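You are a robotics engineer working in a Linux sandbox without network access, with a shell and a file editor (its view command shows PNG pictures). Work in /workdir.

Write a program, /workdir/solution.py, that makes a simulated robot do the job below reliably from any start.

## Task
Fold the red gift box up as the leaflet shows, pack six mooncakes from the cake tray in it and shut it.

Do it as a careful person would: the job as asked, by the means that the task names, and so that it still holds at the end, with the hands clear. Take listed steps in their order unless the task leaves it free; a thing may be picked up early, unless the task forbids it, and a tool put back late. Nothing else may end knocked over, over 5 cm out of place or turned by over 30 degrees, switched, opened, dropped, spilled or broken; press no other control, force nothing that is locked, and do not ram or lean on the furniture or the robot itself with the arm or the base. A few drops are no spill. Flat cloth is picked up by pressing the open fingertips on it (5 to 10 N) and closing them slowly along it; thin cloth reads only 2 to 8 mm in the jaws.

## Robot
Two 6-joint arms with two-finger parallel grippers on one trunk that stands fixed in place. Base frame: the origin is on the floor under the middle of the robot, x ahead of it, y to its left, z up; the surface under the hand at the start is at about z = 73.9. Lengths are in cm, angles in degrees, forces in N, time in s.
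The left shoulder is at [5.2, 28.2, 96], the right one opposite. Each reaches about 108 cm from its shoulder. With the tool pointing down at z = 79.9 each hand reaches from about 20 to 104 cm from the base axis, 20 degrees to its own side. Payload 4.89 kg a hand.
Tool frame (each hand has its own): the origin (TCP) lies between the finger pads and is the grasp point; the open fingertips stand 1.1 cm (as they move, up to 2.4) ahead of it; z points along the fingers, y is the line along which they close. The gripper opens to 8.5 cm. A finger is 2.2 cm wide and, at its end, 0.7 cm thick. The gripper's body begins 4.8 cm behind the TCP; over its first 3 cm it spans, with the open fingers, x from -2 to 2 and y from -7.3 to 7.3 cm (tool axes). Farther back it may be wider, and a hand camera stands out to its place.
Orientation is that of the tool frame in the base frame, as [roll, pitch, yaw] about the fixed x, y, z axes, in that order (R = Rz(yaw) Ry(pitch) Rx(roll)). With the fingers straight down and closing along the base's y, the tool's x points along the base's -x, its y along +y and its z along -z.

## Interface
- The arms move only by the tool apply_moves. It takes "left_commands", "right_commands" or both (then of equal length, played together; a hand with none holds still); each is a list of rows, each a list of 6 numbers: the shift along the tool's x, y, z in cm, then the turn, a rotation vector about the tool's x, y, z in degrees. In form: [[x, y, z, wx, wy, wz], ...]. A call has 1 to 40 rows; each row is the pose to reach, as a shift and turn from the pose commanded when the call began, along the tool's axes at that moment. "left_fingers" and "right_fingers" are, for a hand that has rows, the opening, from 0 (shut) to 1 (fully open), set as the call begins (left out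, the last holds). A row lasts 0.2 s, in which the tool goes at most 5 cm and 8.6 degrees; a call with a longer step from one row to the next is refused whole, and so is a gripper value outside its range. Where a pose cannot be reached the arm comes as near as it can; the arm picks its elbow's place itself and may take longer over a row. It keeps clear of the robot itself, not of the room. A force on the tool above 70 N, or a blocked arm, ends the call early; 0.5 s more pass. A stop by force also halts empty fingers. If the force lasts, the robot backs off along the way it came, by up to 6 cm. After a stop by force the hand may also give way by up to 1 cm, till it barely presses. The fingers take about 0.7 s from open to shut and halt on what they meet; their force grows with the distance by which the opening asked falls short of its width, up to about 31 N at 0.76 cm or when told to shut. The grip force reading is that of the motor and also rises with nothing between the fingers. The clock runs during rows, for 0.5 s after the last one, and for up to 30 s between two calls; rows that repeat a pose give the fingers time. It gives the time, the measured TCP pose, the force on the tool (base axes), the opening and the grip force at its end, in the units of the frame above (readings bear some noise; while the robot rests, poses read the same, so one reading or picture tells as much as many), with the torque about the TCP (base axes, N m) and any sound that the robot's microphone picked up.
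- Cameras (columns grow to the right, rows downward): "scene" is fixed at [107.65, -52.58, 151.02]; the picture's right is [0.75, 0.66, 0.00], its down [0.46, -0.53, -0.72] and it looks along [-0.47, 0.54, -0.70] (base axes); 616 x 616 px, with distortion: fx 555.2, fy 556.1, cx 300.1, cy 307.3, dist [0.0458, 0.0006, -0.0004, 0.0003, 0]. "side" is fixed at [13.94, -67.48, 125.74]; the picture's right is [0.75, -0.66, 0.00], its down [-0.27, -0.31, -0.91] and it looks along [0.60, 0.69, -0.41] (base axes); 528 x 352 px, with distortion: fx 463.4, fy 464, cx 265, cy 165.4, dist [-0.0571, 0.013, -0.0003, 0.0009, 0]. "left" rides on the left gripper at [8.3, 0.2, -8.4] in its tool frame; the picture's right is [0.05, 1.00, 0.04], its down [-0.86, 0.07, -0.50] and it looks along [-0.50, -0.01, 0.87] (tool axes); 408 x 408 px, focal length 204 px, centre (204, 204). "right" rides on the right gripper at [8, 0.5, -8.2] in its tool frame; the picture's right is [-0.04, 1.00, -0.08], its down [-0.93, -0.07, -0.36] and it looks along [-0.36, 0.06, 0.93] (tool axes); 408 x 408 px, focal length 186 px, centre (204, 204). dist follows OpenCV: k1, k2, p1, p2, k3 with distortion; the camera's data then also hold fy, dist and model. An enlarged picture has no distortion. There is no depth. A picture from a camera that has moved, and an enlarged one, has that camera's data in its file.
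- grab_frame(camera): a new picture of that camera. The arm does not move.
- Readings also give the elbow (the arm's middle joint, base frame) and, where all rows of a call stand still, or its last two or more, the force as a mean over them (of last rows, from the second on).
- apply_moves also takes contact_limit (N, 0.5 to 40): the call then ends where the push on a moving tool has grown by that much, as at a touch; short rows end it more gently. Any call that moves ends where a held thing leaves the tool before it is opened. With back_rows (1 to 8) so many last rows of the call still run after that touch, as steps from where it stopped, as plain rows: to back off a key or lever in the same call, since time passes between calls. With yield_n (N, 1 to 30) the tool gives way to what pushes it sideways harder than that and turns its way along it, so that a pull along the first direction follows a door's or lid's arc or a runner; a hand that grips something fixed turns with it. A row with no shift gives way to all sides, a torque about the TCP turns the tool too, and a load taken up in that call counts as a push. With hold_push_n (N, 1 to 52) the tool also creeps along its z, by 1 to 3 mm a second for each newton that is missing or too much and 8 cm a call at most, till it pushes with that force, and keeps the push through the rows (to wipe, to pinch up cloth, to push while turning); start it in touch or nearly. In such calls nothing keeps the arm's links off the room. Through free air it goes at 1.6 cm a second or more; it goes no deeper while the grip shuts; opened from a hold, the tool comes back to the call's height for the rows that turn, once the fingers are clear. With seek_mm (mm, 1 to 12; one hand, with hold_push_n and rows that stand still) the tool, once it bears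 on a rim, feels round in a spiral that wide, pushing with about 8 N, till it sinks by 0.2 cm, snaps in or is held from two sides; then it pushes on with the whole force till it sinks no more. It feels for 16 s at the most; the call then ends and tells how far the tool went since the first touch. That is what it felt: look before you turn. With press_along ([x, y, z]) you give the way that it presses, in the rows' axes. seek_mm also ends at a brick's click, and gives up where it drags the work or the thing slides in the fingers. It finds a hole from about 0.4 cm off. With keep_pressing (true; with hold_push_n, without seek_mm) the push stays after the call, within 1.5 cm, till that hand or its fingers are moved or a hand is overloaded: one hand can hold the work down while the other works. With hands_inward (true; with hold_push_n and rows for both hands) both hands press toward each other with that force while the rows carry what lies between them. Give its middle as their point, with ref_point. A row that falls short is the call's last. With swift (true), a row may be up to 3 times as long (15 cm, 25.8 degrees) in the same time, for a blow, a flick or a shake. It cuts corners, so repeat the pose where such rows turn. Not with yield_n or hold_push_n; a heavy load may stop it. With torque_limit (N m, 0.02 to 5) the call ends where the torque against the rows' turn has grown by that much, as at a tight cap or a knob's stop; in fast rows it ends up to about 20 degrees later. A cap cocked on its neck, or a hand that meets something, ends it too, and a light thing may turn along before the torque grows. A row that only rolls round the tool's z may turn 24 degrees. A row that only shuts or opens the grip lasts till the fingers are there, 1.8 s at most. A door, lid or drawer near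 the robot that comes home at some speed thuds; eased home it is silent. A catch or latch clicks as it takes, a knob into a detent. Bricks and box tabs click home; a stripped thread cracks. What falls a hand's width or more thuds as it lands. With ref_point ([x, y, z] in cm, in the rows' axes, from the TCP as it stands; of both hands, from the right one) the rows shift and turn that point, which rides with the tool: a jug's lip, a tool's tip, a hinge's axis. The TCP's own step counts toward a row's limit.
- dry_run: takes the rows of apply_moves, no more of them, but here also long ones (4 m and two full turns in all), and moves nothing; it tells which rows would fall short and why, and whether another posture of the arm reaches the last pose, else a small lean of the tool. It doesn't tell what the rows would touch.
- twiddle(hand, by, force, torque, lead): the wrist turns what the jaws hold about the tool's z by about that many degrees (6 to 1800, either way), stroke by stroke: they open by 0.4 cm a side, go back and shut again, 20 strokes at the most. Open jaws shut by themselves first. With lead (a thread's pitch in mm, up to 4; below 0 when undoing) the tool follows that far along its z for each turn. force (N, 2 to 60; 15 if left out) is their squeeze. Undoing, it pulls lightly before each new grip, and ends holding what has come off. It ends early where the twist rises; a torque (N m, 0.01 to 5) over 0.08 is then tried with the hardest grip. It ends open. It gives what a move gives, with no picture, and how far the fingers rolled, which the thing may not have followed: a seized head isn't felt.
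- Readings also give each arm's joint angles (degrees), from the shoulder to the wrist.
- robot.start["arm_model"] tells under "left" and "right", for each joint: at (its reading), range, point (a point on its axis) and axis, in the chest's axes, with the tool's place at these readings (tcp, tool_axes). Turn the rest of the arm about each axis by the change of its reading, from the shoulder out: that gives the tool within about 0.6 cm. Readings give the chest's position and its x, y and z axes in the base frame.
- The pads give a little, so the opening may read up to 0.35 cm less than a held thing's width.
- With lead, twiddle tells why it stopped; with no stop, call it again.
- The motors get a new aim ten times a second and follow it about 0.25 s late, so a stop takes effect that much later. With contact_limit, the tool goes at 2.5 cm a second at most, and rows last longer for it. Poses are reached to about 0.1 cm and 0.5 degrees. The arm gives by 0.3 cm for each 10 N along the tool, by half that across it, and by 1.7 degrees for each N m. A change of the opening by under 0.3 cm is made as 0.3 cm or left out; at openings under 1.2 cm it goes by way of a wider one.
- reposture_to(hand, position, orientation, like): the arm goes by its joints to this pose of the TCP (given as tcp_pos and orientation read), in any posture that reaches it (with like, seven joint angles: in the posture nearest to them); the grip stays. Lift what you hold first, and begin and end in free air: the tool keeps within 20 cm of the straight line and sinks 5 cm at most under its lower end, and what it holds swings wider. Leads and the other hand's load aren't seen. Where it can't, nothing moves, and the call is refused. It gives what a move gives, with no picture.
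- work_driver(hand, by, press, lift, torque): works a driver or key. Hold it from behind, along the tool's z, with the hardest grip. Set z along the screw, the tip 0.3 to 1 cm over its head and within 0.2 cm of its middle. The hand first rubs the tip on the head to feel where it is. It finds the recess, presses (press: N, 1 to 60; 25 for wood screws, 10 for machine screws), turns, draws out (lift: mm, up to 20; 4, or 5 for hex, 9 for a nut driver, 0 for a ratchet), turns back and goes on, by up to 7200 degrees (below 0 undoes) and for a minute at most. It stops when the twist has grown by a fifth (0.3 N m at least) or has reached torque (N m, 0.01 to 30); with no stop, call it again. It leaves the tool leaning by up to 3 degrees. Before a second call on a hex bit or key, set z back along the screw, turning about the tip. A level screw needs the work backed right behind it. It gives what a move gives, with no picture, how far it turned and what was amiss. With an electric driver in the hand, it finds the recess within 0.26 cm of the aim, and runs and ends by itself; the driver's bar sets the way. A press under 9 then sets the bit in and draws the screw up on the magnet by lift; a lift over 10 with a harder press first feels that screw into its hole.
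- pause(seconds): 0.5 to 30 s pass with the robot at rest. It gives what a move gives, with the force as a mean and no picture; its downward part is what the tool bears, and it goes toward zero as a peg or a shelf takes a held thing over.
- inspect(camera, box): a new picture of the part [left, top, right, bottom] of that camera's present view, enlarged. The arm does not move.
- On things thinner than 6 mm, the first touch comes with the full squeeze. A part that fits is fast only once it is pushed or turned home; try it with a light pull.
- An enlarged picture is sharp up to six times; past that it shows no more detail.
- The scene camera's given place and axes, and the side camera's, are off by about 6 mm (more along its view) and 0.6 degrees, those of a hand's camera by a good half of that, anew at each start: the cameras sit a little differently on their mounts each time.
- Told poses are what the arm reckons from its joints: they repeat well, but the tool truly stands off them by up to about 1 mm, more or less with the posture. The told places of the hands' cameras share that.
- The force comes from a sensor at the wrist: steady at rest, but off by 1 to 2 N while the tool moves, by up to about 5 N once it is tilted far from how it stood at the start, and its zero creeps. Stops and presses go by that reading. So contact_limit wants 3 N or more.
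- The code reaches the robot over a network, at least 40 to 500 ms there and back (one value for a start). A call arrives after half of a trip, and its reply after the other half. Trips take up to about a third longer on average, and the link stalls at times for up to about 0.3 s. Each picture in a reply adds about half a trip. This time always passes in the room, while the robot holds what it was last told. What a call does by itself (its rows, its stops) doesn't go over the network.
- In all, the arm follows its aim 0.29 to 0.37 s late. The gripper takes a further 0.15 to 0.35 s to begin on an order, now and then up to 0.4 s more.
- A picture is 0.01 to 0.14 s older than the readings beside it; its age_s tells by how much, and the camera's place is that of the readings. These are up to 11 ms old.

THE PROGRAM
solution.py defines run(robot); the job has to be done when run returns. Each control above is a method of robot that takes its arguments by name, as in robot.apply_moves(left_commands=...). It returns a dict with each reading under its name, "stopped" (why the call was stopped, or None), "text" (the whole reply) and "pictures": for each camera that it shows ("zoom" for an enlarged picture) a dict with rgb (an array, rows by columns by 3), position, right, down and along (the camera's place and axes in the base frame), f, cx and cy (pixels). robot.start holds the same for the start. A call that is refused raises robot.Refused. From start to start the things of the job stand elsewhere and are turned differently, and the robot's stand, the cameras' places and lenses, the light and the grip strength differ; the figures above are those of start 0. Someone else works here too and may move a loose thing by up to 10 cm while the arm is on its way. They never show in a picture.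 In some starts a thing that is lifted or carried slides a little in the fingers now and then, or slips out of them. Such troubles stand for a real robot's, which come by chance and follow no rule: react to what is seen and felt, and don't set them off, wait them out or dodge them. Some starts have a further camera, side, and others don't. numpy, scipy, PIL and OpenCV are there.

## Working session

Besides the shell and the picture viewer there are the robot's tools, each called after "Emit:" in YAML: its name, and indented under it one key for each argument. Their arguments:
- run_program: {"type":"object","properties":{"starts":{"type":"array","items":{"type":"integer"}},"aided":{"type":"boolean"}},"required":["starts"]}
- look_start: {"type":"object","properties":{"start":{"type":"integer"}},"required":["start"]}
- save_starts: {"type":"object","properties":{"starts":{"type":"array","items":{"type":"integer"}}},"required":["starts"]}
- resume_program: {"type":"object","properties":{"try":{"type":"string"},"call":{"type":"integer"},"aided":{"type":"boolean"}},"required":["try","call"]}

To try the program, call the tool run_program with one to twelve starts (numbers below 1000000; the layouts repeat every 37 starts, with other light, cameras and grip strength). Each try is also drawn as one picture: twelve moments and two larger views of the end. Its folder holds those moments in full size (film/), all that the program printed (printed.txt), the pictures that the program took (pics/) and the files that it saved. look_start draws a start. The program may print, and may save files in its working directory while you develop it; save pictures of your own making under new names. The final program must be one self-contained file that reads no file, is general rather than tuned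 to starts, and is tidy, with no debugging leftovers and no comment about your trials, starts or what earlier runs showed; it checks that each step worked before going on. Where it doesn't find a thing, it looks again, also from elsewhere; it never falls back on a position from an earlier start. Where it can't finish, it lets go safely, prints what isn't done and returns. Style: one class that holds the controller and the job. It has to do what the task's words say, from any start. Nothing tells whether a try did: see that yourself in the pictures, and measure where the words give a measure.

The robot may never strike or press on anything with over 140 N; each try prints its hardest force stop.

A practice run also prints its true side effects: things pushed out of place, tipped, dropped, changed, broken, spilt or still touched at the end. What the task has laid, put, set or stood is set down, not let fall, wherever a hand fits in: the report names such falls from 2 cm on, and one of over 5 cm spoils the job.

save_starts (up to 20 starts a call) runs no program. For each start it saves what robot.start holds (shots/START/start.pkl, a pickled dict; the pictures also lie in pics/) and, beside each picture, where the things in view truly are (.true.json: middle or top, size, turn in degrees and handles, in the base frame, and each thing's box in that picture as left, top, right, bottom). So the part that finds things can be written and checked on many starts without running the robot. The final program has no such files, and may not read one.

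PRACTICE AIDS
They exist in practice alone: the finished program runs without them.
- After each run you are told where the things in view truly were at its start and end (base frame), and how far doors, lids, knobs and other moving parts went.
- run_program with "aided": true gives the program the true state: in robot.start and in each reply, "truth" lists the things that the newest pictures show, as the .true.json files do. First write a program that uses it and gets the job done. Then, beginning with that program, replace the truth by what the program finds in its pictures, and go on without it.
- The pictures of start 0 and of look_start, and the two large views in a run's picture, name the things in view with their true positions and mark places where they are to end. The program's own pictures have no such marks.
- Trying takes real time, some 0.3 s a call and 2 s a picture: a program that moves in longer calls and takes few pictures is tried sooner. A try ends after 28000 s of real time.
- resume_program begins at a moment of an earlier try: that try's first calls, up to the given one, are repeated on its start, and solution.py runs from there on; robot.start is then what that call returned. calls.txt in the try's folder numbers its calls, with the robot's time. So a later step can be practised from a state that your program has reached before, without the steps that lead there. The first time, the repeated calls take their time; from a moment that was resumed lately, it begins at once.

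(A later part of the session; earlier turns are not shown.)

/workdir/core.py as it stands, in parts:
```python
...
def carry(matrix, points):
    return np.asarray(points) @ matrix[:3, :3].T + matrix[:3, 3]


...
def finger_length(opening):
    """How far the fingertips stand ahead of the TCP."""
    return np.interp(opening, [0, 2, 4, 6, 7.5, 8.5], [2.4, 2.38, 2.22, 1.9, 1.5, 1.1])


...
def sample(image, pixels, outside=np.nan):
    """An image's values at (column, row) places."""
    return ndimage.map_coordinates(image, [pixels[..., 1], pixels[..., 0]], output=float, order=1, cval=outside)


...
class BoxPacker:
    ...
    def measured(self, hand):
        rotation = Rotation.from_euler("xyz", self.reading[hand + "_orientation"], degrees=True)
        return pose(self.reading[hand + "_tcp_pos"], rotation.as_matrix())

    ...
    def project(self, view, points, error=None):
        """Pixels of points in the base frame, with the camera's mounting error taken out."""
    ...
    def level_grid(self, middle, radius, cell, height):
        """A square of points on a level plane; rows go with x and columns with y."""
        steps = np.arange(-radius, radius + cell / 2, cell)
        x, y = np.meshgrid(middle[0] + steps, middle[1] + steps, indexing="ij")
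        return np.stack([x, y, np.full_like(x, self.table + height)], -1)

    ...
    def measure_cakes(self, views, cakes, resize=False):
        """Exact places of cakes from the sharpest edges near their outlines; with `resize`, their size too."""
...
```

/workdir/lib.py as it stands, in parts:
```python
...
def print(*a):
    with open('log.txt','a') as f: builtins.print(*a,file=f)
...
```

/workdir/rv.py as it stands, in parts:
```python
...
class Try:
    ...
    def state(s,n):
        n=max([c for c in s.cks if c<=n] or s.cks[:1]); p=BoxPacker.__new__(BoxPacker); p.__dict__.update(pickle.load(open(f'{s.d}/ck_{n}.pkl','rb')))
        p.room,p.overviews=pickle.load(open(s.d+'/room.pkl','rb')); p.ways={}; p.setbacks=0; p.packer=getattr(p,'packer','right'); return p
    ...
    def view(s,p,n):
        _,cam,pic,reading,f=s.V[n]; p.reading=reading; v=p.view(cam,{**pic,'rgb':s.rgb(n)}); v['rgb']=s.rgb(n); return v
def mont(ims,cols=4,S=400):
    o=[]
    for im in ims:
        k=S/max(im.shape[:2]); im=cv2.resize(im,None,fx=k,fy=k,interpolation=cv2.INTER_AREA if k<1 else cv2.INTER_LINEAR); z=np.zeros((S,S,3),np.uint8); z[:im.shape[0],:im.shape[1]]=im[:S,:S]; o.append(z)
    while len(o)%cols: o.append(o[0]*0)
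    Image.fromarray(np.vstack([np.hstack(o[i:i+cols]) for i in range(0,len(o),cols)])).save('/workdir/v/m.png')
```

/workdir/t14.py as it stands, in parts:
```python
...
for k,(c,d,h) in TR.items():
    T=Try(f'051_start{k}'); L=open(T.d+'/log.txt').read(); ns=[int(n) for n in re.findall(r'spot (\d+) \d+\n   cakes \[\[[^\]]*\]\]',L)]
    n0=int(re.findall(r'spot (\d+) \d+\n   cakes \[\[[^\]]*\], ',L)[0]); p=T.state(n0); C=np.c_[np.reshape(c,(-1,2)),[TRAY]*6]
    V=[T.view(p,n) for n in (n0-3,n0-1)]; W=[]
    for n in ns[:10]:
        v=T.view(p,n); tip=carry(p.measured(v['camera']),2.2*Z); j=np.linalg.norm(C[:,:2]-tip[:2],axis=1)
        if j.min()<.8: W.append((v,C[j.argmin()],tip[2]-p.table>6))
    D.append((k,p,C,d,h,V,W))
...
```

```bash
cd /workdir && cat src/c_eyes.py; cat build.sh; cat dev.py; cat x2.py; cat x3.py; cat slips.py
```

```text
    # ---------------------------------------------------------------- pictures

    @staticmethod
    def camera_pose(picture):
        return pose(picture["position"], np.transpose([picture["right"], picture["down"], picture["along"]]))

    def view(self, camera, picture):
        """A picture's redness, its tones (warmth, hue, brightness), its camera and the part of it that the robot leaves open."""
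        red, green, blue = cv2.split(cv2.GaussianBlur(np.asarray(picture["rgb"], np.float32) + 4, (0, 0), 0.8))
        view = {"camera": camera, "red": (red - green) / (red + green),
                "tones": [np.log(red / blue), 2 * np.log(red / green), 0.7 * np.log(red + green)],
                "pose": self.camera_pose(picture), "dist": picture.get("dist"),
                "mount": self.measured(camera)[:3, :3] if camera in HANDS else np.eye(3),
                "focal": np.array([picture["f"], picture.get("fy") or picture["f"]]),
                "centre": np.array([picture["cx"], picture["cy"]]) - 0.5, "open": np.ones(red.shape, np.uint8)}
        ring = np.arange(0, 360, 30)[:, None]
        for hand in HANDS:
            centres, radii, _ = self.posture(hand, self.measured(hand), self.width(hand))
            for centre, radius in zip(centres[0], radii + (0.5 if camera == hand else 0.9)):
                ray = centre - view["pose"][:3, 3]
                if ray @ view["pose"][:3, 2] > radius + 1:
                    a = unit(np.cross(ray, view["pose"][:3, 0]))
                    disc = centre + radius * (cos(ring) * a + sin(ring) * unit(np.cross(ray, a)))
                    shade(view["open"], self.project(view, disc), 0)
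        return view

    def project(self, view, points, error=None):
        """Pixels of points in the base frame, with the camera's mounting error taken out."""
        error = self.mount_error[view["camera"]] if error is None else error
        axes = turn(view["mount"] @ error[3:]) @ view["pose"][:3, :3]
        seen = (points - view["pose"][:3, 3] - view["mount"] @ error[:3]) @ axes
        flat = seen[..., :2] / np.maximum(seen[..., 2:], 0.3)
        if view["dist"] is not None:
            k1, k2, p1, p2, k3 = view["dist"]
            x, y = flat[..., :1], flat[..., 1:]
            r2 = np.minimum(x * x + y * y, 1.5)
            skew = np.concatenate([2 * p1 * x * y + p2 * (r2 + 2 * x * x), 2 * p2 * x * y + p1 * (r2 + 2 * y * y)], -1)
            flat = flat * (1 + k1 * r2 + k2 * r2 ** 2 + k3 * r2 ** 3) + skew
        return flat * view["focal"] + view["centre"]

    def snap(self, camera, middle=None, radius=32):
        """A new view; of a fixed camera, enlarged round a point if one is given."""
        if middle is None or camera in HANDS:
            return self.view(camera, self.robot.grab_frame(camera=camera)["pictures"][camera])
        whole = self.overviews[camera]
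        size = np.array(whole["red"].shape[::-1])
        half = min(whole["focal"][0] * radius / np.linalg.norm(middle - whole["pose"][:3, 3]), size.min() / 2)
        centre = np.clip(self.project(whole, middle), half, size - half)
        box = [int(value) for value in (*(centre - half), *(centre + half))]
        return self.view(camera, self.robot.inspect(camera=camera, box=box)["pictures"]["zoom"])

    def level_grid(self, middle, radius, cell, height):
        """A square of points on a level plane; rows go with x and columns with y."""
        steps = np.arange(-radius, radius + cell / 2, cell)
        x, y = np.meshgrid(middle[0] + steps, middle[1] + steps, indexing="ij")
        return np.stack([x, y, np.full_like(x, self.table + height)], -1)

    def lay_out(self, view, image, grid):
        """The values of one of a view's images at a grid's points, and which of those it sees."""
        pixels = self.project(view, grid)
        return sample(image, pixels, 0), sample(view["open"], pixels, 0) > 0.99

    # ---------------------------------------------------------------- seeing the box

    def box_frame(self, places=None):
        """The box frame in the base frame: where the box lies, or for one or many other places."""
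        x, y, yaw = np.transpose(self.place if places is None else places)
        frames = np.tile(pose(self.table * Z), (*np.shape(yaw), 1, 1))
        frames[..., 0, [0, 1, 3]] = np.transpose([cos(yaw), -sin(yaw), x])
        frames[..., 1, [0, 1, 3]] = np.transpose([sin(yaw), cos(yaw), y])
        return frames

    def silhouette(self, view, place, angles):
        mask = np.zeros_like(view["open"])
        box, frames = self.box_frame(place), fold(angles)
        for name, panel in PANELS.items():
            shade(mask, self.project(view, carry(box @ frames[name], panel[3])))
        return mask

    def search_box(self, views):
        """The place on the table where the box's shape stands out most as redder than what lies round it."""
        middle, reach = (np.array([72.0, 10.0, 0.0]), 50) if self.place is None else (self.place, 18)
        yaws = middle[2] + np.arange(-90, 91, 5)
        wide, narrow = (self.level_grid(middle, radius, 1, 0) for radius in (reach + 40, 40))
        scores = np.zeros((len(yaws), 2 * reach + 1, 2 * reach + 1))
        for view in views:
            red, seen = self.lay_out(view, view["red"], wide)
            votes = [np.float32(np.clip((red - level) / 0.03, -1, 1) * seen) for level in np.arange(0.16, 0.45, 0.04)]
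            for score, yaw in zip(scores, yaws):
                mask = self.silhouette(view, [*middle[:2], yaw], self.angles)
                shape = np.float32(sample(mask, self.project(view, narrow), 0))
                ring = ndimage.maximum_filter(shape, 7) - shape
                pattern = shape - ring * shape.sum() / (ring.sum() + 1)
                score += np.max([cv2.matchTemplate(vote, pattern, cv2.TM_CCORR) for vote in votes], 0)
        best, row, column = np.unravel_index(np.argmax(scores), scores.shape)
        return np.array([middle[0] + row - reach, middle[1] + column - reach, yaws[best]])

    def match_outline(self, view, place, angles, reach):
        """Pairs points on the model's outline with the nearest red-to-not-red edges within `reach` cm.

        Gives the points' panels, the points in the flat blank, the edges' pixels and outward
        normals, the cm that a pixel spans, and the number of outline points that are in sight.
        """
        box, frames = self.box_frame(place), fold(angles)
        owner, flat, points, ways = [], [], [], []
        for index, (name, (rim, along)) in enumerate(RIMS.items()):
            frame = box @ frames[name]
            face = rim + Z * CARD / 2 * np.sign(frame[:3, 2] @ (view["pose"][:3, 3] - carry(frame, rim[0])))
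            owner += [index] * len(rim)
            flat.append(face), points.append(carry(frame, face)), ways.append(along @ frame[:3, :3].T)
        owner, flat, points, ways = np.array(owner), np.vstack(flat), np.vstack(points), np.vstack(ways)
        pixels = self.project(view, points)
        normals = unit(self.project(view, points + 0.1 * ways) - pixels) @ np.array([[0, 1], [-1, 0]])
        scale = (points - view["pose"][:3, 3]) @ view["pose"][:3, 2] / view["focal"][0]
        mask = self.silhouette(view, place, angles)
        ahead, behind = (sample(mask, pixels + sign * np.array([2.5, 4, 6])[:, None, None] * normals).mean(0) for sign in (1, -1))
        normals[ahead > behind] *= -1
        keep = (np.minimum(ahead, behind) < 0.05) & (np.maximum(ahead, behind) > 0.6) & (scale * view["focal"][0] > 4)
        keep &= sample(view["open"], pixels + np.array([-3.5, 0, 3.5])[:, None, None] * normals, 0).min(0) > 0.99
        owner, flat, pixels, normals, scale = owner[keep], flat[keep], pixels[keep], normals[keep], scale[keep]
        if keep.sum() < 5:
            return owner[:0], flat[:0], pixels[:0], normals[:0], scale[:0], 0
        steps = np.arange(-40, 40.1, 0.5)
        line = pixels[:, None] + steps[:, None] * normals[:, None]
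        red = np.where(sample(view["open"], line, 0) > 0.99, sample(view["red"], line), np.nan)
        drop = -ndimage.gaussian_filter1d(red, 2, axis=1, order=1, truncate=3)
        inside, beyond = np.roll(red, 6, 1), np.roll(red, -6, 1)
        table, card = self.card_red[view["camera"]]
        level = (table + card) / 2
        good = (inside > level) & (beyond < level + 0.2 * (card - table)) & (drop > 0.04 * (card - table))
        offset = np.abs(steps) / np.maximum(reach / scale, 2.5)[:, None]
        merit = np.where(good & (offset < 1), drop * (1 - 0.3 * offset ** 2), 0)
        best, rows = np.clip(merit.argmax(1), 1, len(steps) - 2), np.arange(len(merit))
        before, peak, after = (drop[rows, best + k] for k in (-1, 0, 1))
        found = (merit.max(1) > 0) & (2 * peak > before + after)
        shift = steps[best] + 0.25 * np.clip((after - before) / np.where(found, 2 * peak - before - after, 1), -2, 2)
        edges = pixels + shift[:, None] * normals
        in_sight = found | (sample(view["tones"][0], pixels - 2 * normals) > self.warm_level[view["camera"]])
        return owner[found], flat[found], edges[found], normals[found], scale[found], in_sight.sum()

    def learn_colours(self, views, place):
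        """Notes how the card, the table round it and the grey things look to each camera."""
        for camera in {view["camera"] for view in views}:
            card, table, rest = [], [], []
            for view in (view for view in views if view["camera"] == camera):
                mask, colours = self.silhouette(view, place, self.angles), np.dstack([view["red"], view["tones"][0]])
                ring = cv2.dilate(mask, np.ones((49, 49))) - cv2.dilate(mask, np.ones((19, 19)))
                for pixels, region in ((card, cv2.erode(mask, np.ones((9, 9)))), (table, ring), (rest, 1 - mask)):
                    pixels.append(colours[(region & view["open"]) > 0])
            card, table, rest = np.vstack(card), np.vstack(table), np.vstack(rest)[:, 1]
            if min(len(card), len(table)) > 300:
                self.card_red[camera], warmths = zip(np.percentile(table, 65, 0), np.median(card, 0))
                grey = np.median(np.append(rest[rest < min(warmths) - 0.4], min(warmths) - 0.6))
                self.warm_level[camera] = (min(warmths) + grey) / 2

    def fit_box(self, views, place, calibrate=False):
        """Fits the box's place and bent creases, or else the cameras' mounts, to its outline in the views.

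        Gives the place, the angles, the mounting errors and, for each view, how many points of
        the outline agree and how many are in sight.
        """
        views = [view for view in views if view["camera"] in self.card_red]
        creases = sorted(self.bent)
        cameras = sorted({view["camera"] for view in views}) if calibrate else []
        guess = np.concatenate([place, [self.angles[name] for name in creases], np.zeros(6 * len(cameras))])
        doubt = np.concatenate([[2, 2, 6], [8] * len(creases), *([[0.6] * 6] * len(cameras))])

        def unpack(values):
            errors = values[3 + len(creases):].reshape(-1, 6)
            return values[:3], self.angles | dict(zip(creases, values[3:])), self.mount_error | dict(zip(cameras, errors))

        def misfits(values, matches):
            where, angles, errors = unpack(values)
            folded = fold(angles)
            frames = self.box_frame(where) @ np.array([folded[name] for name in PANELS])
            for view, (owner, flat, edges, normals, scale, _) in zip(views, matches):
                points = np.einsum("nij,nj->ni", frames[owner, :3, :3], flat) + frames[owner, :3, 3]
                yield np.sum((self.project(view, points, errors[view["camera"]]) - edges) * normals, 1) * scale

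        def cost(values, matches, tolerance):
            misfit = np.concatenate(list(misfits(values, matches)))
            return np.append(misfit / (1 + (misfit / tolerance) ** 2) ** 0.4, 0.15 * (values - guess) / doubt)

        values, kept = guess, self.mount_error
        for reach in (2.2, 1.2, 0.6, 0.4):
            where, angles, self.mount_error = unpack(values)
            matches = [self.match_outline(view, where, angles, reach) for view in views]
            tolerance = 0.7 if calibrate else reach / 3  # a wide one shares out what the two arms' readings differ by
            values = optimize.least_squares(cost, values, args=(matches, tolerance), x_scale=doubt, max_nfev=8).x
        counts = [(np.sum(np.abs(misfit) < 0.25), match[-1]) for misfit, match in zip(misfits(values, matches), matches)]
        result = *unpack(values), np.array(counts)
        self.mount_error = kept
        return result

    def likely_angle(self, views, crease):
        """The angle of one crease at which the box's silhouette best covers what is red."""
        choices = np.append(self.angles[crease], np.arange(-48 if crease.endswith("ear") else 0, 97, 8))
        cover = np.append(4.0, np.zeros(len(choices) - 1))
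        for view in views:
            table, card = self.card_red[view["camera"]]
            pixel = np.linalg.norm(view["pose"][:3, 3] - self.box_frame()[:3, 3]) / view["focal"][0]
            vote = np.clip(4 * (view["red"] - table) / (card - table) - 2, -1, 1) * view["open"] * pixel ** 2
            vote *= view["tones"][0] > self.warm_level[view["camera"]]
            cover += [np.sum(vote * self.silhouette(view, self.place, self.angles | {crease: angle})) for angle in choices]
        return choices[cover.argmax()]

    def recognise(self, views, place, creases=()):
        """Takes over the box's place and angles if they agree with the views; `creases` may be at any angle."""
        known = self.place, self.angles
        self.place, self.angles, _, counts = self.fit_box(views, place)
        for crease in creases:
            angle = self.likely_angle(views, crease)
            if abs(angle - self.angles[crease]) > 8:
                self.angles[crease] = angle
                self.place, self.angles, _, counts = self.fit_box(views, self.place)
        agreeing, in_sight = counts.sum(0)
        if agreeing < max(60, 0.62 * in_sight):
            self.place, self.angles = known
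            return False
        return True

    def look(self, creases=()):
        """Finds the box anew: where it was, else round about, else with the hands out of the way."""
        for _ in range(2):
            views = [self.snap(camera, carry(self.box_frame(), 5 * Y)) for camera in (*HANDS, "scene")]
            if self.recognise(views, self.place, creases) or self.recognise(views, self.search_box(views), creases):
                return
            self.travel({hand: self.lookout(hand, self.beside_box(hand)) for hand in HANDS})
            creases = [name for name in PANELS if name in self.bent]
        raise RuntimeError("the box is not to be made out")
#!/bin/bash
# build.sh [devfile]: core.py = the parts; solution.py = core + run() or a dev tail
cd /workdir; cat src/[a-y]_*.py > core.py
if [ -n "$1" ]; then cat core.py dev.py $1 > solution.py; else cat core.py src/z_run.py > solution.py; fi
python -m py_compile solution.py


import pickle, time, builtins, traceback
from PIL import Image
np.set_printoptions(precision=2, suppress=True, linewidth=220)
def log(*a):
    with open('log.txt', 'a') as f: builtins.print(*a, file=f)
def ab(name): return ''.join(w[0] for w in name.split()) + ('g' if name.endswith('wing') else '')
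class Count:
    def __init__(s, r): s._r = r; s.n = 0; s.start = r.start; s.Refused = r.Refused; s.truth = {}; s.cakes = []; s.pics = []
    def __getattr__(s, k):
        f = getattr(s._r, k)
        def g(**kw):
            s.n += 1; r = f(**kw)
            if r.get('stopped'): log('   STOP', s.n, r['stopped'][:130])
            if 'heard' in r.get('text', ''): log('   ', s.n, [l for l in r['text'].split('\n') if 'heard' in l][0][:80])
            if k == 'apply_moves': s.truth = {}
            tr = r.get('truth') if r.get('pictures') else None
            if tr:
                tr = tr['things'] if isinstance(tr, dict) else tr
                s.cakes = [t for t in tr if t['name'] == 'mooncake']
                s.truth.update({t['name'].replace('red gift box ', '').replace('left', 'near').replace('right', 'far').replace('lid ', ''): t for t in tr})
            return r
        return g
class Dev(BoxPacker):
    verbose = True
    def ck(s, name):
        log('==', name, 'call', s.robot.n, 't', s.reading.get('t'))
        pickle.dump({k: v for k, v in s.__dict__.items() if k not in ('robot', 'ways', 'room', 'overviews', 'survey')}, open(f'ck_{s.robot.n}.pkl', 'wb'))
    @classmethod
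    def resume(cls, robot, run, n):
        s = cls.__new__(cls); s.__dict__.update(pickle.load(open(f'/workdir/runs/{run}/ck_{n}.pkl', 'rb')))
        s.room, s.overviews = pickle.load(open(f'/workdir/runs/{run}/room.pkl', 'rb')); s.keep_room()
        s.robot = Count(robot); s.robot.n = n; s.ways = {}; s.clicks = s.setbacks = 0; s.packer = getattr(s, 'packer', 'right'); s.survey = lambda: None
        return s
    def keep_room(s):
        pickle.dump(((s.room[0], s.room[1].astype(np.float32)), {'scene': {**s.overviews['scene'], 'tones': None}}), open('room.pkl', 'wb'))
    def view(s, camera, picture):
        v = super().view(camera, picture); v['n'] = s.robot.n
        with open('views.pkl', 'ab') as f: pickle.dump((s.robot.n, camera, {k: x for k, x in picture.items() if k != 'rgb'}, {k: x for k, x in s.reading.items() if k[:4] in ('left', 'righ')}), f)
        return v
    def chart_table(s, views):
        super().chart_table(views); s.keep_room(); log('chart', round(s.table, 2), s.table_edge, s.tray, s.mount_error)
    def choose(s, stages):
        s.ck('choose'); name, parts = super().choose(stages)
        log('  ', name, [(p.hand[0], attitude_of(p.poses[0]).round().tolist()) for p in parts], s.rate([parts], [s.place])[1]); return name, parts
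    def slide(s, place, parts):
        log('   slide', s.place, '->', place, parts.hand, parts.opening, s.under_tray()); super().slide(place, parts)
    def fit_box(s, views, place, calibrate=False):
        r = super().fit_box(views, place, calibrate); s.counts = r[3]
        if calibrate: log('   calib', r[0], r[3].tolist())
        return r
    def recognise(s, views, place, creases=()):
        before = dict(s.angles)
        ok = super().recognise(views, place, creases); T = s.robot.truth; extra = ''
        with open('looks.pkl', 'ab') as f: pickle.dump(([v['n'] for v in views], place, before, set(s.bent), list(creases), T), f)
        if 'red gift box' in T:
            b = T['red gift box']; extra = f"err {s.place - [*b['centre'][:2], b['yaw']]}"
        ang = ' '.join(f"{ab(k)}={s.angles[k]:.0f}" + (f"/{T[k]['now']:.0f}" if k in T else '') for k in PANELS if k in s.bent)
        log('   look' if ok else '   LOOK FAILED', s.robot.n, s.place, extra, ' '.join(f'{a}/{b}' for a, b in s.counts), ang); return ok
    def move(s, paths=None, jaws=None, **k):
        ok = super().move(paths, jaws, **k)
        who = [f.name for f in traceback.extract_stack() if f.name not in ('move', 'work', 'stroke')][-1]
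        I = np.linalg.inv(s.box_frame()) if s.place is not None else np.eye(4)
        line = f"      m {s.robot.n} {who} " + ' '.join(f"{h[0]}{carry(I @ s.measured(h), 2.4 * Z).round(1)} F{(I[:3, :3] @ s.force(h)).round(0)} w{s.width(h)}/{s.squeeze(h)}" for h in HANDS)
        with open('moves.txt', 'a') as f: builtins.print(re.sub(r' +', ' ', line), file=f)
        for h in HANDS:
            g = gap(s.aim[h], s.measured(h))
            if g[0] > 1.5 + (who in ('slide', 'roll_front')) or g[1] > 4 or np.linalg.norm(s.force(h)) > 35 + 15 * (who in ('slide', 'roll_front')): log('   OFF', s.robot.n, who, h, np.round(g, 1), s.force(h))
        return ok
    def spot_cakes(s, views, *a):
        r = super().spot_cakes(views, *a); log('   spot', s.robot.n, len(r)); return r
    def measure_cakes(s, views, cakes, resize=False):
        r = super().measure_cakes(views, cakes, resize)
        if s.robot.cakes:
            tc = np.array([c['centre'][:2] for c in s.robot.cakes]); m = np.array(r)[:, :2]
            log('   cakes', (m - tc[cdist(m, tc).argmin(1)]).round(2).tolist(), s.cake_size, s.robot.cakes[0]['size'])
        elif resize: log('   size', s.cake_size)
        return r
    def lay_cake(s, slot, lean):
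        log('   grip', s.packer, s.width(s.packer), s.squeeze(s.packer), 'lean', lean); ok = super().lay_cake(slot, lean)
        if not ok: log('   SLIP')
        return ok
    def pick_cake(s, slot):
        r = super().pick_cake(slot)
        if r is None: log('   SLIP? cake gone', s.robot.n)
        return r
    def count_cakes(s):
        super().count_cakes(); log('   count: empty', len(s.slots), 'astray', s.cakes)
    def let_go(s):
        log('   TROUBLE', s.robot.n, traceback.format_exc().strip().split('\n')[-1]); super().let_go()
    def tell(s, tag, cam='scene', names=('front wall', 'wall top', 'inner wall', 'near side', 'far side', 'near front ear', 'far front ear')):
        I = np.linalg.inv(s.box_frame()); F = {h: (I[:3, :3] @ s.force(h)).round(0) for h in HANDS}
        snd = 'CLICK' if 'click' in s.reading.get('text', '') else ''
        s.robot.grab_frame(camera=cam); T = s.robot.truth
        log(tag, *[f"{ab(k)}={T[k]['now']:.0f}" for k in names if k in T], F['right'], s.width('right'), s.squeeze('right'), snd)


def run(robot):
    s = BoxPacker.__new__(BoxPacker); s.robot = robot; s.reading = robot.start; s.clicks = 0
    s.aim = {h: s.measured(h) for h in HANDS}; s.jaws = {}; s.table = 74.49; s.place = np.array([75.1, 8.15, 5.3])
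    print(s.width('right'), s.squeeze('right'), attitude_of(s.aim['right']))
    def tell(tag):
        f = [s.squeeze('right')]
        r = robot.grab_frame(camera='right'); f.append(r.get('right_finger_force'))
        tr = r['truth']; tr = tr['things'] if isinstance(tr, dict) else tr
        I = np.linalg.inv(s.measured('right'))
        c = min((t for t in tr if t['name'] == 'mooncake'), key=lambda t: np.linalg.norm(carry(I, t['centre'])))
        print(tag, s.width('right'), f, carry(I, c['centre']).round(2), round(c['yaw'] - attitude_of(s.measured('right'))[0]), c['size'], s.reading['stopped'])
    tell('start')
    slot = SLOTS[2]; start = np.linalg.inv(s.box_frame()) @ s.aim['right']; gate = np.array([0, -12, 0.])
    path = [on_cake(p, 45, 0) for p in (gate + 3.6 * Z, gate + 6.5 * Z, slot + 6.5 * Z)]
    first = start.copy(); start[2, 3] = path[0][2, 3]
    rows = subdivide({'right': [first, start, start, *path]}, 2.5)['right']; print(len(rows))
    for k in range(0, len(rows), 2):
        s.work({'right': rows[k:k + 2]}); tell(f'{k + 2} {rows[k:k + 2][-1][:3, 3].round(1)}')


def run(robot):
    s = BoxPacker.__new__(BoxPacker); s.robot = robot; s.reading = robot.start; s.clicks = 0
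    s.aim = {h: s.measured(h) for h in HANDS}; s.jaws = {}; s.table = 74.49; s.packer = 'right'; s.cake_size = np.array([4.45, 2.5])
    def cake():
        tr = robot.grab_frame(camera='right')['truth']; tr = tr['things'] if isinstance(tr, dict) else tr
        I = np.linalg.inv(s.measured('right'))
        return min((t for t in tr if t['name'] == 'mooncake'), key=lambda t: np.linalg.norm(carry(I, t['centre'])))
    for yaw in range(25, 66, 3):
        s.move(jaws={'right': 5.6}, dwell=2); c = cake()
        s.move({'right': [on_cake(np.array([*c['centre'][:2], s.table + TRAY]), yaw, 0)]}, dwell=2)
        s.grip_cake(); w, f = s.width('right'), np.mean([robot.pause(seconds=0.5)['right_finger_force'] for _ in range(4)]); d = cake()
        print(yaw, round(d['yaw'] - attitude_of(s.measured('right'))[0], 1), d['yaw'] - c['yaw'], round(s.jaws['right'], 2), w, round(f, 1), round(s.jaws['right'] + f / 41, 3))
# counts the grips on cakes in a try from its calls: long runs of short apply_moves calls after a hand picture
import glob,sys,os
for d in sorted(glob.glob('/workdir/runs/'+sys.argv[1]+'*')):
    C=[l.split() for l in open(d+'/calls.txt')]
    fs=sorted(glob.glob(d+'/pics/*.png'),key=lambda f:int(os.path.basename(f).split('_')[0]))
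    fs=iter(os.path.basename(f).split('_')[1][0] for f in fs if not os.path.basename(f).startswith('000'))
    s=''.join('.' if c[3] in('apply_moves','pause') else next(fs) for c in C)
    import re
    grips=len(re.findall(r'\.([lr])\.\1\.{8,}',s)); counts=len(re.findall(r'\.([lr])\.+\1zlrz',s)); views=len(re.findall(r'\.([lr])\.+\1z',s))
    print(d[14:],'grips',grips,'counts',counts,'finds',views-counts,'<--' if (grips,counts)!=(6,1) else '',end=' | ')
```

```bash
cd /workdir && ls runs | tail -30; ls runs/060_start1068; sed -n 365,420p runs/060_start1068/calls.txt | cut -c1-220
```

```text
058_start1060
058_start1062
058_start1063
058_start1064
058_start1065
058_start1066
058_start1068
058_start1069
059_start1068
060_start1068
060_start123457
060_start20417
060_start250871
060_start31882
060_start47003
060_start58291
060_start604213
060_start63540
060_start77126
060_start84659
060_start99314
061_start1068
062_start1068
063_start1068
064_start1008
064_start1020
064_start1064
064_start1068
064_start31
064_start64
calls.txt
film
film.png
pics
printed.txt
solution.py
365 621.7 s apply_moves
366 623.6 s apply_moves
367 625.2 s apply_moves
368 627.1 s apply_moves
369 628.8 s apply_moves
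370 630.0 s apply_moves
371 631.4 s apply_moves
372 633.3 s apply_moves
373 635.1 s apply_moves
374 640.1 s apply_moves
375 641.3 s apply_moves
376 649.3 s apply_moves
377 651.1 s apply_moves
378 652.3 s apply_moves
379 652.5 s grab_frame
380 652.6 s grab_frame
381 652.8 s inspect
382 656.9 s apply_moves
383 657.0 s grab_frame
384 660.2 s apply_moves
385 660.3 s grab_frame
386 662.6 s apply_moves
387 664.4 s apply_moves
388 666.3 s apply_moves
389 668.1 s apply_moves
390 669.3 s apply_moves
391 670.9 s apply_moves
392 672.3 s apply_moves
393 673.9 s apply_moves
394 675.5 s apply_moves
395 677.3 s apply_moves
396 679.2 s apply_moves
397 681.0 s apply_moves
398 682.6 s apply_moves
399 684.4 s apply_moves
400 686.3 s apply_moves
401 688.1 s apply_moves
402 689.4 s apply_moves
403 691.2 s apply_moves
404 692.8 s apply_moves
405 694.4 s apply_moves
406 696.3 s apply_moves
407 698.1 s apply_moves
408 700.1 s apply_moves
409 701.8 s apply_moves
410 703.7 s apply_moves
411 705.6 s apply_moves
412 707.5 s apply_moves
413 709.0 s apply_moves
414 710.8 s apply_moves
415 712.5 s apply_moves
416 717.1 s apply_moves
417 718.7 s apply_moves
418 719.9 s apply_moves
419 721.5 s apply_moves
420 722.7 s apply_moves
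```

```bash
cd /workdir && cat src/d_room.py; cat full.py; cat sub.py; cat rv.py; cat t41.py
```

```text
    # ---------------------------------------------------------------- seeing the cakes and the table

    def cake_outline(self, view, cakes, diameter, height):
        """Points round each cake (x, y, height of its foot): on its top's far rim and its rounded foot's near rim."""
        ring = cakes[..., None, :] + COMPASS * diameter / 2
        far = (cakes - view["pose"][:3, 3]) @ COMPASS.T > -diameter / 2
        return ring + Z * (self.table + np.where(far[..., None], height, 0.6))

    def spot_cakes(self, views, middle, radius, foot=TRAY):
        """Rough places of cakes, the clearest first: where edges run along a cake's outline in the views."""
        cell = 0.25
        grids = [self.level_grid(middle, radius + 3, cell, height) for height in (foot, foot + self.cake_size[1])]
        total = count = warm = 0
        for view in views:
            fields = []
            for grid in grids:
                pixels = self.project(view, grid)
                tones = [sample(tone, pixels, 0) for tone in view["tones"]]
                slopes = [dx + 1j * dy for dx, dy in (np.gradient(cv2.GaussianBlur(tone, (0, 0), 0.8), cell) for tone in tones)]
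                seen = ndimage.minimum_filter(sample(view["open"], pixels, 0) > 0.99, 5)
                strength = sum(abs(slope) ** 2 for slope in slopes) + 0.08
                fields.append((sum(slope ** 2 for slope in slopes) / strength * seen, seen))
            warm = warm + np.sign(tones[0] - self.warm_level[view["camera"]]) * seen
            for way in COMPASS[::2]:
                far = (grids[0] - view["pose"][:3, 3]) @ way > -self.cake_size[0] / 2
                shift = -np.round(way[:2] * self.cake_size[0] / 2 / cell).astype(int)
                edge, seen = (np.where(far, np.roll(top, shift, (0, 1)), np.roll(low, shift, (0, 1)))
                              for low, top in zip(*fields))
                total, count = total + (edge / complex(*way[:2]) ** 2).real, count + seen
        score = total / (count + 4) * (ndimage.minimum_filter(warm, 7) > 0)
        peaks = (score == ndimage.maximum_filter(score, 23)) & (score > 0.33)
        return list((grids[0][peaks] - Z * self.table)[np.argsort(-score[peaks])])

    def measure_cakes(self, views, cakes, resize=False):
        """Exact places of cakes from the sharpest edges near their outlines; with `resize`, their size too."""
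        steps = np.arange(-0.8, 0.81, 0.05)
        cakes, size = np.array(cakes), self.cake_size.copy()
        for spread in (0.5, 0.3, 0.25):
            rows, offsets = [], []
            for view in views:
                ring = self.cake_outline(view, cakes, *size)
                pixels = self.project(view, ring[:, :, None] + steps[:, None] * COMPASS[:, None])
                slope = np.linalg.norm([ndimage.gaussian_filter1d(sample(tone, pixels, 0), 1.5, order=1, mode="nearest")
                                        for tone in view["tones"]], axis=0)
                best = np.argmax(slope * np.exp(-(steps / spread) ** 4 / 8), -1)
                good = (sample(view["open"], pixels, 0).min(-1) > 0.99) & (slope.max(-1) > 0.0125)
                rays = ring - view["pose"][:3, 3]
                lean = np.sum(rays * COMPASS, -1) / -rays[..., 2]
                for cake, way in zip(*np.nonzero(good)):
                    by_shift = np.outer(np.arange(len(cakes)) == cake, COMPASS[way, :2])
                    rows.append(np.append(by_shift, [0.5, max(lean[cake, way], 0)]))
                    offsets.append(steps[best[cake, way]])
            prior = np.diag([0.3] * 2 * len(cakes) + [0.5 if resize else 5] * 2)
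            rows, offsets = np.vstack([*rows, prior]), np.append(offsets, np.zeros(len(prior)))
            change = np.zeros(len(prior))
            for _ in range(8):
                weight = 1 / np.hypot(1, (offsets - rows @ change) / 0.1)
                change = np.linalg.lstsq(rows * weight[:, None], offsets * weight, rcond=None)[0]
            cakes[:, :2] += change[:-2].reshape(-1, 2)
            size += change[-2:]
        if resize:
            self.cake_size = size
        return list(cakes)

    def chart_table(self, views):
        """Finds the table's edge next to the robot, the cakes, and the room that tray and leaflet take up."""
        grid = self.level_grid(self.place, 75, 1, 0)
        votes = []
        for view in views:
            warmth, seen = self.lay_out(view, view["tones"][0], grid)
            votes.append(np.sign(warmth - self.warm_level[view["camera"]]) * seen)
        close = [vote for vote, view in zip(votes, views) if view["camera"] in HANDS]
        top = np.where(np.min(close, 0) < 0, -1, np.max(close, 0))
        near = np.hypot(*(grid[..., :2] - self.place[:2]).T).T < 50
        bins, edges = np.arange(-50, 10, 0.25), []
        for yaw in np.arange(-35, 35.1, 0.5):
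            inward = np.array([cos(yaw), sin(yaw)])
            profile = np.histogram((grid[near][:, :2] - self.place[:2]) @ inward, bins, weights=top[near])[0]
            rise = np.convolve(profile, np.repeat([1, -1], 40), "valid")
            edges.append((rise.max(), *inward, self.place[:2] @ inward + bins[rise.argmax() + 40]))
        self.table_edge = np.array(max(edges)[1:])

        cakes = self.spot_cakes(views, self.place[:2] - [0, 20], 55)
        cakes = [cake for cake in cakes if self.inland(cake) > 1 and not self.in_box(cake)]
        cakes = [cake for cake in cakes if np.linalg.norm(cake - np.median(cakes[:5], 0)) < 22][:CAKES]
        self.tray = np.mean(cakes, 0)[:2] if cakes else self.beside_box("right", 0, 35)
        to_cakes = np.min([np.linalg.norm(grid[..., :2] - cake[:2], axis=-1) for cake in cakes] or [np.inf], 0)
        solid = ndimage.grey_closing((np.sum(votes, 0) <= 0) | (to_cakes < 3), 7) & (self.inland(grid) > 2)
        tall = solid & (self.inland(grid) > 20) & (to_cakes > 9)
        run = np.cumsum(tall, 0)
        run -= np.maximum.accumulate(run * ~tall, 0)
        heights = np.where(solid, np.clip(3 * run, 3, 27), -1)
        self.room = grid[0, 0], ndimage.distance_transform_edt(np.arange(40) > heights[..., None]) - 0.5

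    def inland(self, points):
        """How far points lie behind the table's edge."""
        return points[..., :2] @ self.table_edge[:2] - self.table_edge[2]

    def elbow_room(self, points):
        """How far points are from the tray, the leaflet and all that is not known to be bare table."""
        corner, distances = self.room
        return ndimage.map_coordinates(distances, np.moveaxis(points - corner, -1, 0), order=1, mode="nearest")
def run(robot):
    Dev(Count(robot)).run()
def sub(f,*pairs):
    f='/workdir/'+f; s=open(f).read()
    for a,b in pairs:
        assert a in s,(f,a); s=s.replace(a,b)
    open(f,'w').write(s)
def block(f,a,b,new):
    f='/workdir/'+f; s=open(f).read(); i=s.index(a); j=s.index(b,i+1) if b else len(s)
    open(f,'w').write(s[:i]+new+s[j:])
# rebuilds the program's state and views from a try's folder
import sys,glob,pickle,os; sys.path.insert(0,'/workdir')
from core import *
from PIL import Image
np.set_printoptions(precision=2,suppress=True,linewidth=200)
def many(f):
    out=[]
    with open(f,'rb') as h:
        while True:
            try: out.append(pickle.load(h))
            except EOFError: return out
class Try:
    def __init__(s,run):
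        s.d='/workdir/runs/'+run; V=[v for v in many(s.d+'/views.pkl')]
        fs=sorted((f for f in glob.glob(s.d+'/pics/*.png')),key=lambda f:int(os.path.basename(f).split('_')[0]))
        V=[v for v in V if v[0]>0]; fs=fs[len(fs)-len(V):]
        s.V={v[0]:(*v,f) for v,f in zip(V,fs)}
        s.cks=sorted(int(f.split('ck_')[1][:-4]) for f in glob.glob(s.d+'/ck_*'))
    def state(s,n):
        n=max([c for c in s.cks if c<=n] or s.cks[:1]); p=BoxPacker.__new__(BoxPacker); p.__dict__.update(pickle.load(open(f'{s.d}/ck_{n}.pkl','rb')))
        p.room,p.overviews=pickle.load(open(s.d+'/room.pkl','rb')); p.ways={}; p.setbacks=0; p.packer=getattr(p,'packer','right'); return p
    def rgb(s,n): return np.array(Image.open(s.V[n][4]).convert('RGB'))
    def view(s,p,n):
        _,cam,pic,reading,f=s.V[n]; p.reading=reading; v=p.view(cam,{**pic,'rgb':s.rgb(n)}); v['rgb']=s.rgb(n); return v
def mont(ims,cols=4,S=400):
    o=[]
    for im in ims:
        k=S/max(im.shape[:2]); im=cv2.resize(im,None,fx=k,fy=k,interpolation=cv2.INTER_AREA if k<1 else cv2.INTER_LINEAR); z=np.zeros((S,S,3),np.uint8); z[:im.shape[0],:im.shape[1]]=im[:S,:S]; o.append(z)
    while len(o)%cols: o.append(o[0]*0)
    Image.fromarray(np.vstack([np.hstack(o[i:i+cols]) for i in range(0,len(o),cols)])).save('/workdir/v/m.png')
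from rv import *
ims=[]
for run in sys.argv[1:]:
    d='/workdir/runs/'+run; C=[l.split() for l in open(d+'/calls.txt')]
    fs=sorted(glob.glob(d+'/pics/*.png'),key=lambda f:int(os.path.basename(f).split('_')[0])); it=iter(f for f in fs if not os.path.basename(f).startswith('000'))
    F=[None if c[3] in('apply_moves','pause') else next(it,None) for c in C]
    s=''.join('.' if f is None else os.path.basename(f).split('_')[1][0] for f in F)
    ms=list(re.finditer(r'\.([lr])\.+\1zlrz',s))
    for m in ms:
        ks=[m.start()+1]
        if m is not ms[-1]: ks=[m.end()+re.search('[lr]',s[m.end():]).start()]
        for k in ks:
            im=np.array(Image.open(F[k]).convert('RGB'))[:300,54:354].copy(); cv2.putText(im,f'{run[9:]} {k+1}',(3,14),0,.5,(255,255,255),1); ims.append(im)
mont(ims,5,300)
```

```bash
cd /workdir && ls -d runs/*/log.txt | wc -l; grep -h "left the tool" runs/04*/log.txt runs/05*/log.txt | cut -c1-200 | sed 's/STOP [0-9]*/STOP/' | sed 's/row [0-9]*/row N/' | sort | uniq -c | sort -rn | head; python - <<'E'
import glob,re,numpy as np
held=[];
for f in sorted(glob.glob('/workdir/runs/0[45]*/moves.txt')):
    L=open(f).read().split('\n'); log=open(f.replace('moves','log')).read()
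    stops={int(n) for n in re.findall(r'STOP (\d+) .*left the tool',log)}
    seq=[]
    for i,l in enumerate(L):
        if ' lay_cake ' in l:
            n=int(l.split()[1]); p=int(L[i-1].split()[1]); w=re.findall(r'w([\d.]+)/([\d.-]+)',l)
            w=[x for x in w if 3.5<float(x[0])<6][-1:] 
            seq.append((w[0][1] if w else None,'S' if any(p<s<=n for s in stops) else ''))
        elif seq:
            if any(s for _,s in seq[:-1]) or min(float(a or 9) for a,_ in seq[:-1])<0.8: print(f[14:-10],seq)
            held.append([float(a or 9) for a,_ in seq[:-1]]); seq=[]
print(len(held), np.percentile(np.concatenate(held),[1,2,5,10,50,90]))
E
grep -n "grips(" src/*.py
```

```text
97
     42    STOP stopped in row N (right hand): the held thing left the tool; the commanded pose is now the measured one
      1    STOP stopped in row N (left hand): the held thing left the tool; the commanded pose is now the measured one
src/b_arms.py:45:    def grips(self, hand):
src/g_pack.py:93:        if self.grips(self.packer):
src/g_pack.py:96:        felt = self.grips(self.packer)grep: runs/04*/log.txt: No such file or directory
Traceback (most recent call last):
  File "<stdin>", line 13, in <module>
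ValueError: min() iterable argument is empty
```

```bash
cd /workdir && python - <<'E'
import glob,re,numpy as np,collections
held=[]; who=collections.Counter()
for f in sorted(glob.glob('/workdir/runs/0*/moves.txt')):
    L=open(f).read().split('\n'); log=open(f.replace('moves','log')).read()
    stops={int(n) for n in re.findall(r'STOP (\d+) .*left the tool',log)}
    seq=[]
    for i,l in enumerate(L):
        if l and i:
            n=int(l.split()[1]); p=int(L[i-1].split()[1])
            if any(p<s<=n for s in stops): who[l.split()[2]]+=1
        if ' lay_cake ' in l:
            w=re.findall(r'w([\d.]+)/([\d.-]+)',l)
            w=[x for x in w if 3.5<float(x[0])<6][-1:] 
            seq.append((w[0][1] if w else None,'S' if any(p<s<=n for s in stops) else ''))
        elif len(seq)>1:
            if any(s for _,s in seq[:-1]) or min(float(a or 9) for a,_ in seq[:-1])<0.7: print(f[14:-10],' '.join(str(a)+b for a,b in seq))
            held.append([float(a or 9) for a,_ in seq[:-1]]); seq=[]
        else: seq=[]
print(len(held), np.percentile(np.concatenate(held),[1,2,5,10,50,90])); print(who)
E
```

```text
050_start22 0.5 0.8 0.0
050_start25 0.6 1.1 0.1
051_start63 1.5 0.6 1.0 0.1
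051_start64 0.1 0.1 0.1
051_start64 1.1 1.3 0.3 0.2
051_start66 1.0 0.1 0.2 0.1
059_start1068 0.0 0.0 0.1
264 [0.293 0.7   0.9   1.1   2.2   4.   ]
Counter({'roll_front': 81, 'pick_cake': 21, 'grip_cake': 6, 'run': 2, 'fold_ear': 1})
```

```bash
cd /workdir && python - <<'E'
import glob,re,numpy as np,collections
E=[];H=[]
for f in sorted(glob.glob('/workdir/runs/05*/moves.txt')):
    L=open(f).read().split('\n'); e=[];h=[]
    for i,l in enumerate(L[:-1]):
        if ' lay_cake ' in l:
            w=[x for x in re.findall(r'w([\d.]+)/([\d.-]+)',l) if 3.5<float(x[0])<6][-1:]
            if w: (h if ' lay_cake ' in L[i+1] else e).append(float(w[0][1]))
    E+=e;H+=h
print(sorted(collections.Counter(E).items())); print(sorted(collections.Counter(H).items()))
E
cat runs/061_start1068/printed.txt | head -30; cat runs/062_start1068/printed.txt | head -30; cat runs/060_start1068/printed.txt; grep -n -B3 -A8 "SLIP" runs/051_start64/log.txt | cut -c1-200 | head -60
```

```text
[(0.0, 45), (0.1, 71), (0.2, 11), (0.4, 1)]
[(0.0, 2), (0.1, 3), (0.2, 1), (0.3, 1), (0.5, 1), (0.6, 2), (0.7, 5), (0.8, 7), (0.9, 8), (1.0, 20), (1.1, 19), (1.2, 12), (1.3, 13), (1.4, 21), (1.5, 27), (1.6, 26), (1.7, 25), (1.8, 34), (1.9, 23), (2.0, 11), (2.1, 15), (2.2, 13), (2.3, 13), (2.4, 5), (2.5, 5), (2.6, 2), (2.7, 2), (2.9, 1), (3.1, 1)]
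stopped in row 21 (right hand): the held thing left the tool; the commanded pose is now the measured one
{'right_tcp_pos': [75.07, 10.86, 84.46], 'right_orientation': [179.8, -0.3, -129.8], 'right_wrist_force': [-0.2, 0.0, 0.8], 'right_ft_torque': [0.02, -0.04, 0.01], 'right_gripper_width': 4.52, 'right_finger_force': 0.0}
[]
[([75.0, 8.3, 74.5], 5.0), ([80.6, 11.3, 75.9], -18.0), ([81.0, 5.9, 75.9], 38.0), ([74.8, 8.4, 75.9], 31.0), ([79.0, -27.5, 76.1], 8.0), ([88.4, -26.8, 76.1], -15.0), ([84.6, -31.5, 76.1], -179.0)]
4.52 0.1 [0.1, -0.4, 0.5]
4.52 0.1 [0.0, -0.6, 0.4]
4.52 0.1 [0.0, -0.3, 0.7]
4.52 0.1 [-0.1, -0.2, 0.2]
4.59 1.8 [45.2         0.21287118 -0.21139022]
start 4.59 [1.8, None] [ 0.15 -0.02  1.91] -25 [4.7, 4.7, 2.5] None
21
2 [ 14.7 -31.4   6.7] 4.59 [2.3, None] [ 0.05 -0.07  1.93] -25 [4.7, 4.7, 2.5] None
4 [ 13.2 -29.5   6.7] 4.59 [2.2, None] [ 0.04 -0.01  1.9 ] -25 [4.7, 4.7, 2.5] None
6 [ 10.3 -25.6   6.7] 4.59 [1.9, None] [ 0.11 -0.06  1.9 ] -25 [4.7, 4.7, 2.5] None
8 [  7.3 -21.7   6.7] 4.59 [1.6, None] [ 0.11 -0.    1.92] -25 [4.7, 4.7, 2.5] None
10 [  4.4 -17.8   6.7] 4.59 [2.0, None] [ 0.03 -0.02  1.93] -25 [4.7, 4.7, 2.5] None
12 [  1.5 -13.9   6.7] 4.59 [2.0, None] [ 0.08 -0.08  1.85] -25 [4.7, 4.7, 2.5] None
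14 [  0.  -12.    8.2] 4.52 [0.1, None] [2.42 5.82 6.93] 19 [4.7, 4.7, 2.5] None
16 [ 0.  -9.5  9.6] 4.52 [0.1, None] [4.13 4.14 8.41] 19 [4.7, 4.7, 2.5] None
18 [ 0.  -4.6  9.7] 4.52 [0.2, None] [-5.24 -2.64  8.3 ] -13 [4.7, 4.7, 2.5] None
20 [0.  0.3 9.7] 4.52 [0.0, None] [-5.81 -2.41  8.3 ] -68 [4.7, 4.7, 2.5] None
22 [0.  2.8 9.8] 4.52 [0.0, None] [-4.06 -4.1   8.39] -68 [4.7, 4.7, 2.5] None
Not done, as the work makes no headway. Still to fold: lid. Cakes still to pack: 1.
95-   spot 344 1
96-   cakes [[0.01, -0.05]] [4.12 2.15] [4.4, 4.4, 2.5]
97-   grip left 4.28 1.6 lean 0
98:   SLIP
99-   look 371 [73.59 18.5  20.27] err [-0.01 -0.2   0.27] 140/159 0/0 206/274 bw=29 f=50
100-   spot 371 5
101-   count: empty 3 astray [array([73.09, 16.5 ,  0.15])]
102-== choose call 371 t 622.9
103-   lid [('l', [-90.0, -0.0, 35.0]), ('r', [90.0, -0.0, -35.0])] [0.32]
104-   spot 373 3
105-   cakes [[0.12, -0.07]] [4.12 2.15] [4.4, 4.4, 2.5]
106-   spot 375 3
```

```bash
cd /workdir && ls runs/050_start31 runs/051_start64 | grep -v ck_; grep -n "left the tool" runs/059_start1068/log.txt | cut -c1-150; grep -n "spot\|SLIP\|count\|grip" runs/051_start64/log.txt | cut -c1-120 | tr '\n' ';'; ls -d runs/05[01]*
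```

```text
runs/050_start31:
calls.txt
film
film.png
log.txt
looks.pkl
moves.txt
pics
printed.txt
room.pkl
solution.py
views.pkl

runs/051_start64:
calls.txt
film
film.png
log.txt
looks.pkl
moves.txt
pics
printed.txt
room.pkl
solution.py
views.pkl
49:   STOP 199 stopped in row 5 (right hand): the held thing left the tool; the commanded pose is now the measured one
129:   STOP 588 stopped in row 3 (right hand): the held thing left the tool; the commanded pose is now the measured one
4:   spot 16 9;65:   spot 250 6;67:   spot 252 2;69:   spot 254 2;71:   grip left 4.16 1.6 lean 20;75:   spot 286 2;77:   spot 288 2;79:   grip left 4.28 2.0 lean 12;84:   spot 314 2;86:   spot 316 2;88:   grip left 4.25 1.5 lean 12;93:   spot 342 1;95:   spot 344 1;97:   grip left 4.28 1.6 lean 0;98:   SLIP;100:   spot 371 5;101:   count: empty 3 astray [array([73.09, 16.5 ,  0.15])];104:   spot 373 3;106:   spot 375 3;108:   grip left 4.25 1.7 lean 0;112:   spot 404 6;114:   spot 406 2;116:   spot 408 1;118:   grip left 4.25 1.5 lean 0;122:   spot 432 1;124:   spot 434 1;126:   grip left 4.19 1.7 lean 0;128:   spot 467 6;129:   count: empty 0 astray [];runs/050_start20
runs/050_start21
runs/050_start22
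runs/050_start23
runs/050_start24
runs/050_start25
runs/050_start26
runs/050_start27
runs/050_start28
runs/050_start29
runs/050_start30
runs/050_start31
runs/051_start39
runs/051_start42
runs/051_start45
runs/051_start58
runs/051_start59
runs/051_start61
runs/051_start63
runs/051_start64
runs/051_start66
runs/051_start68
```

```bash
cd /workdir && cat > t42.py <<'E'
from rv import *
ims=[];out=[]
for d in sorted(glob.glob('runs/05[01]_*')):
    run=d[5:]; log=open(d+'/log.txt').read()
    ns=re.findall(r'spot (\d+) \d+\n(?:   cakes.*\n)?   spot (\d+) \d+\n(?:   cakes.*\n)?(?:   STOP.*\n)?   grip',log)
    if not ns: continue
    T=Try(run); line=[]
    for a,b in ns:
        p=T.state(int(b)); m=re.findall(r'(?:\]\] |size )\[([\d.]+) +([\d.]+) *\]',log); p.cake_size=np.array(m[0],float)
        v=T.view(p,int(b)); h=v['camera']; tip=carry(p.measured(h),finger_length(4.4)*Z); foot=tip[2]-p.table-3.95
        cake=p.measure_cakes([v],[np.array([*tip[:2],foot])])[0]
        g=p.level_grid(cake,2.6,0.05,cake[2]+p.cake_size[1]); px=p.project(v,g)
        patch=np.dstack([sample(v['rgb'][...,k],px,0) for k in range(3)]).astype(np.uint8)
        out.append((run,int(b),patch,sample(v['tones'][2],px,0),sample(v['open'],px,0)))
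pickle.dump(out,open('faces.pkl','wb')); print(len(out))
for run,n,patch,*_ in out:
    if run in('050_start31','051_start64','050_start22','051_start66','050_start25','051_start63','051_start39'):
        im=patch.copy(); cv2.putText(im,f'{run[9:]} {n}',(1,10),0,.35,(255,255,255),1); ims.append(im)
mont(ims,10,110)
E
python t42.py
```

```text
121
```

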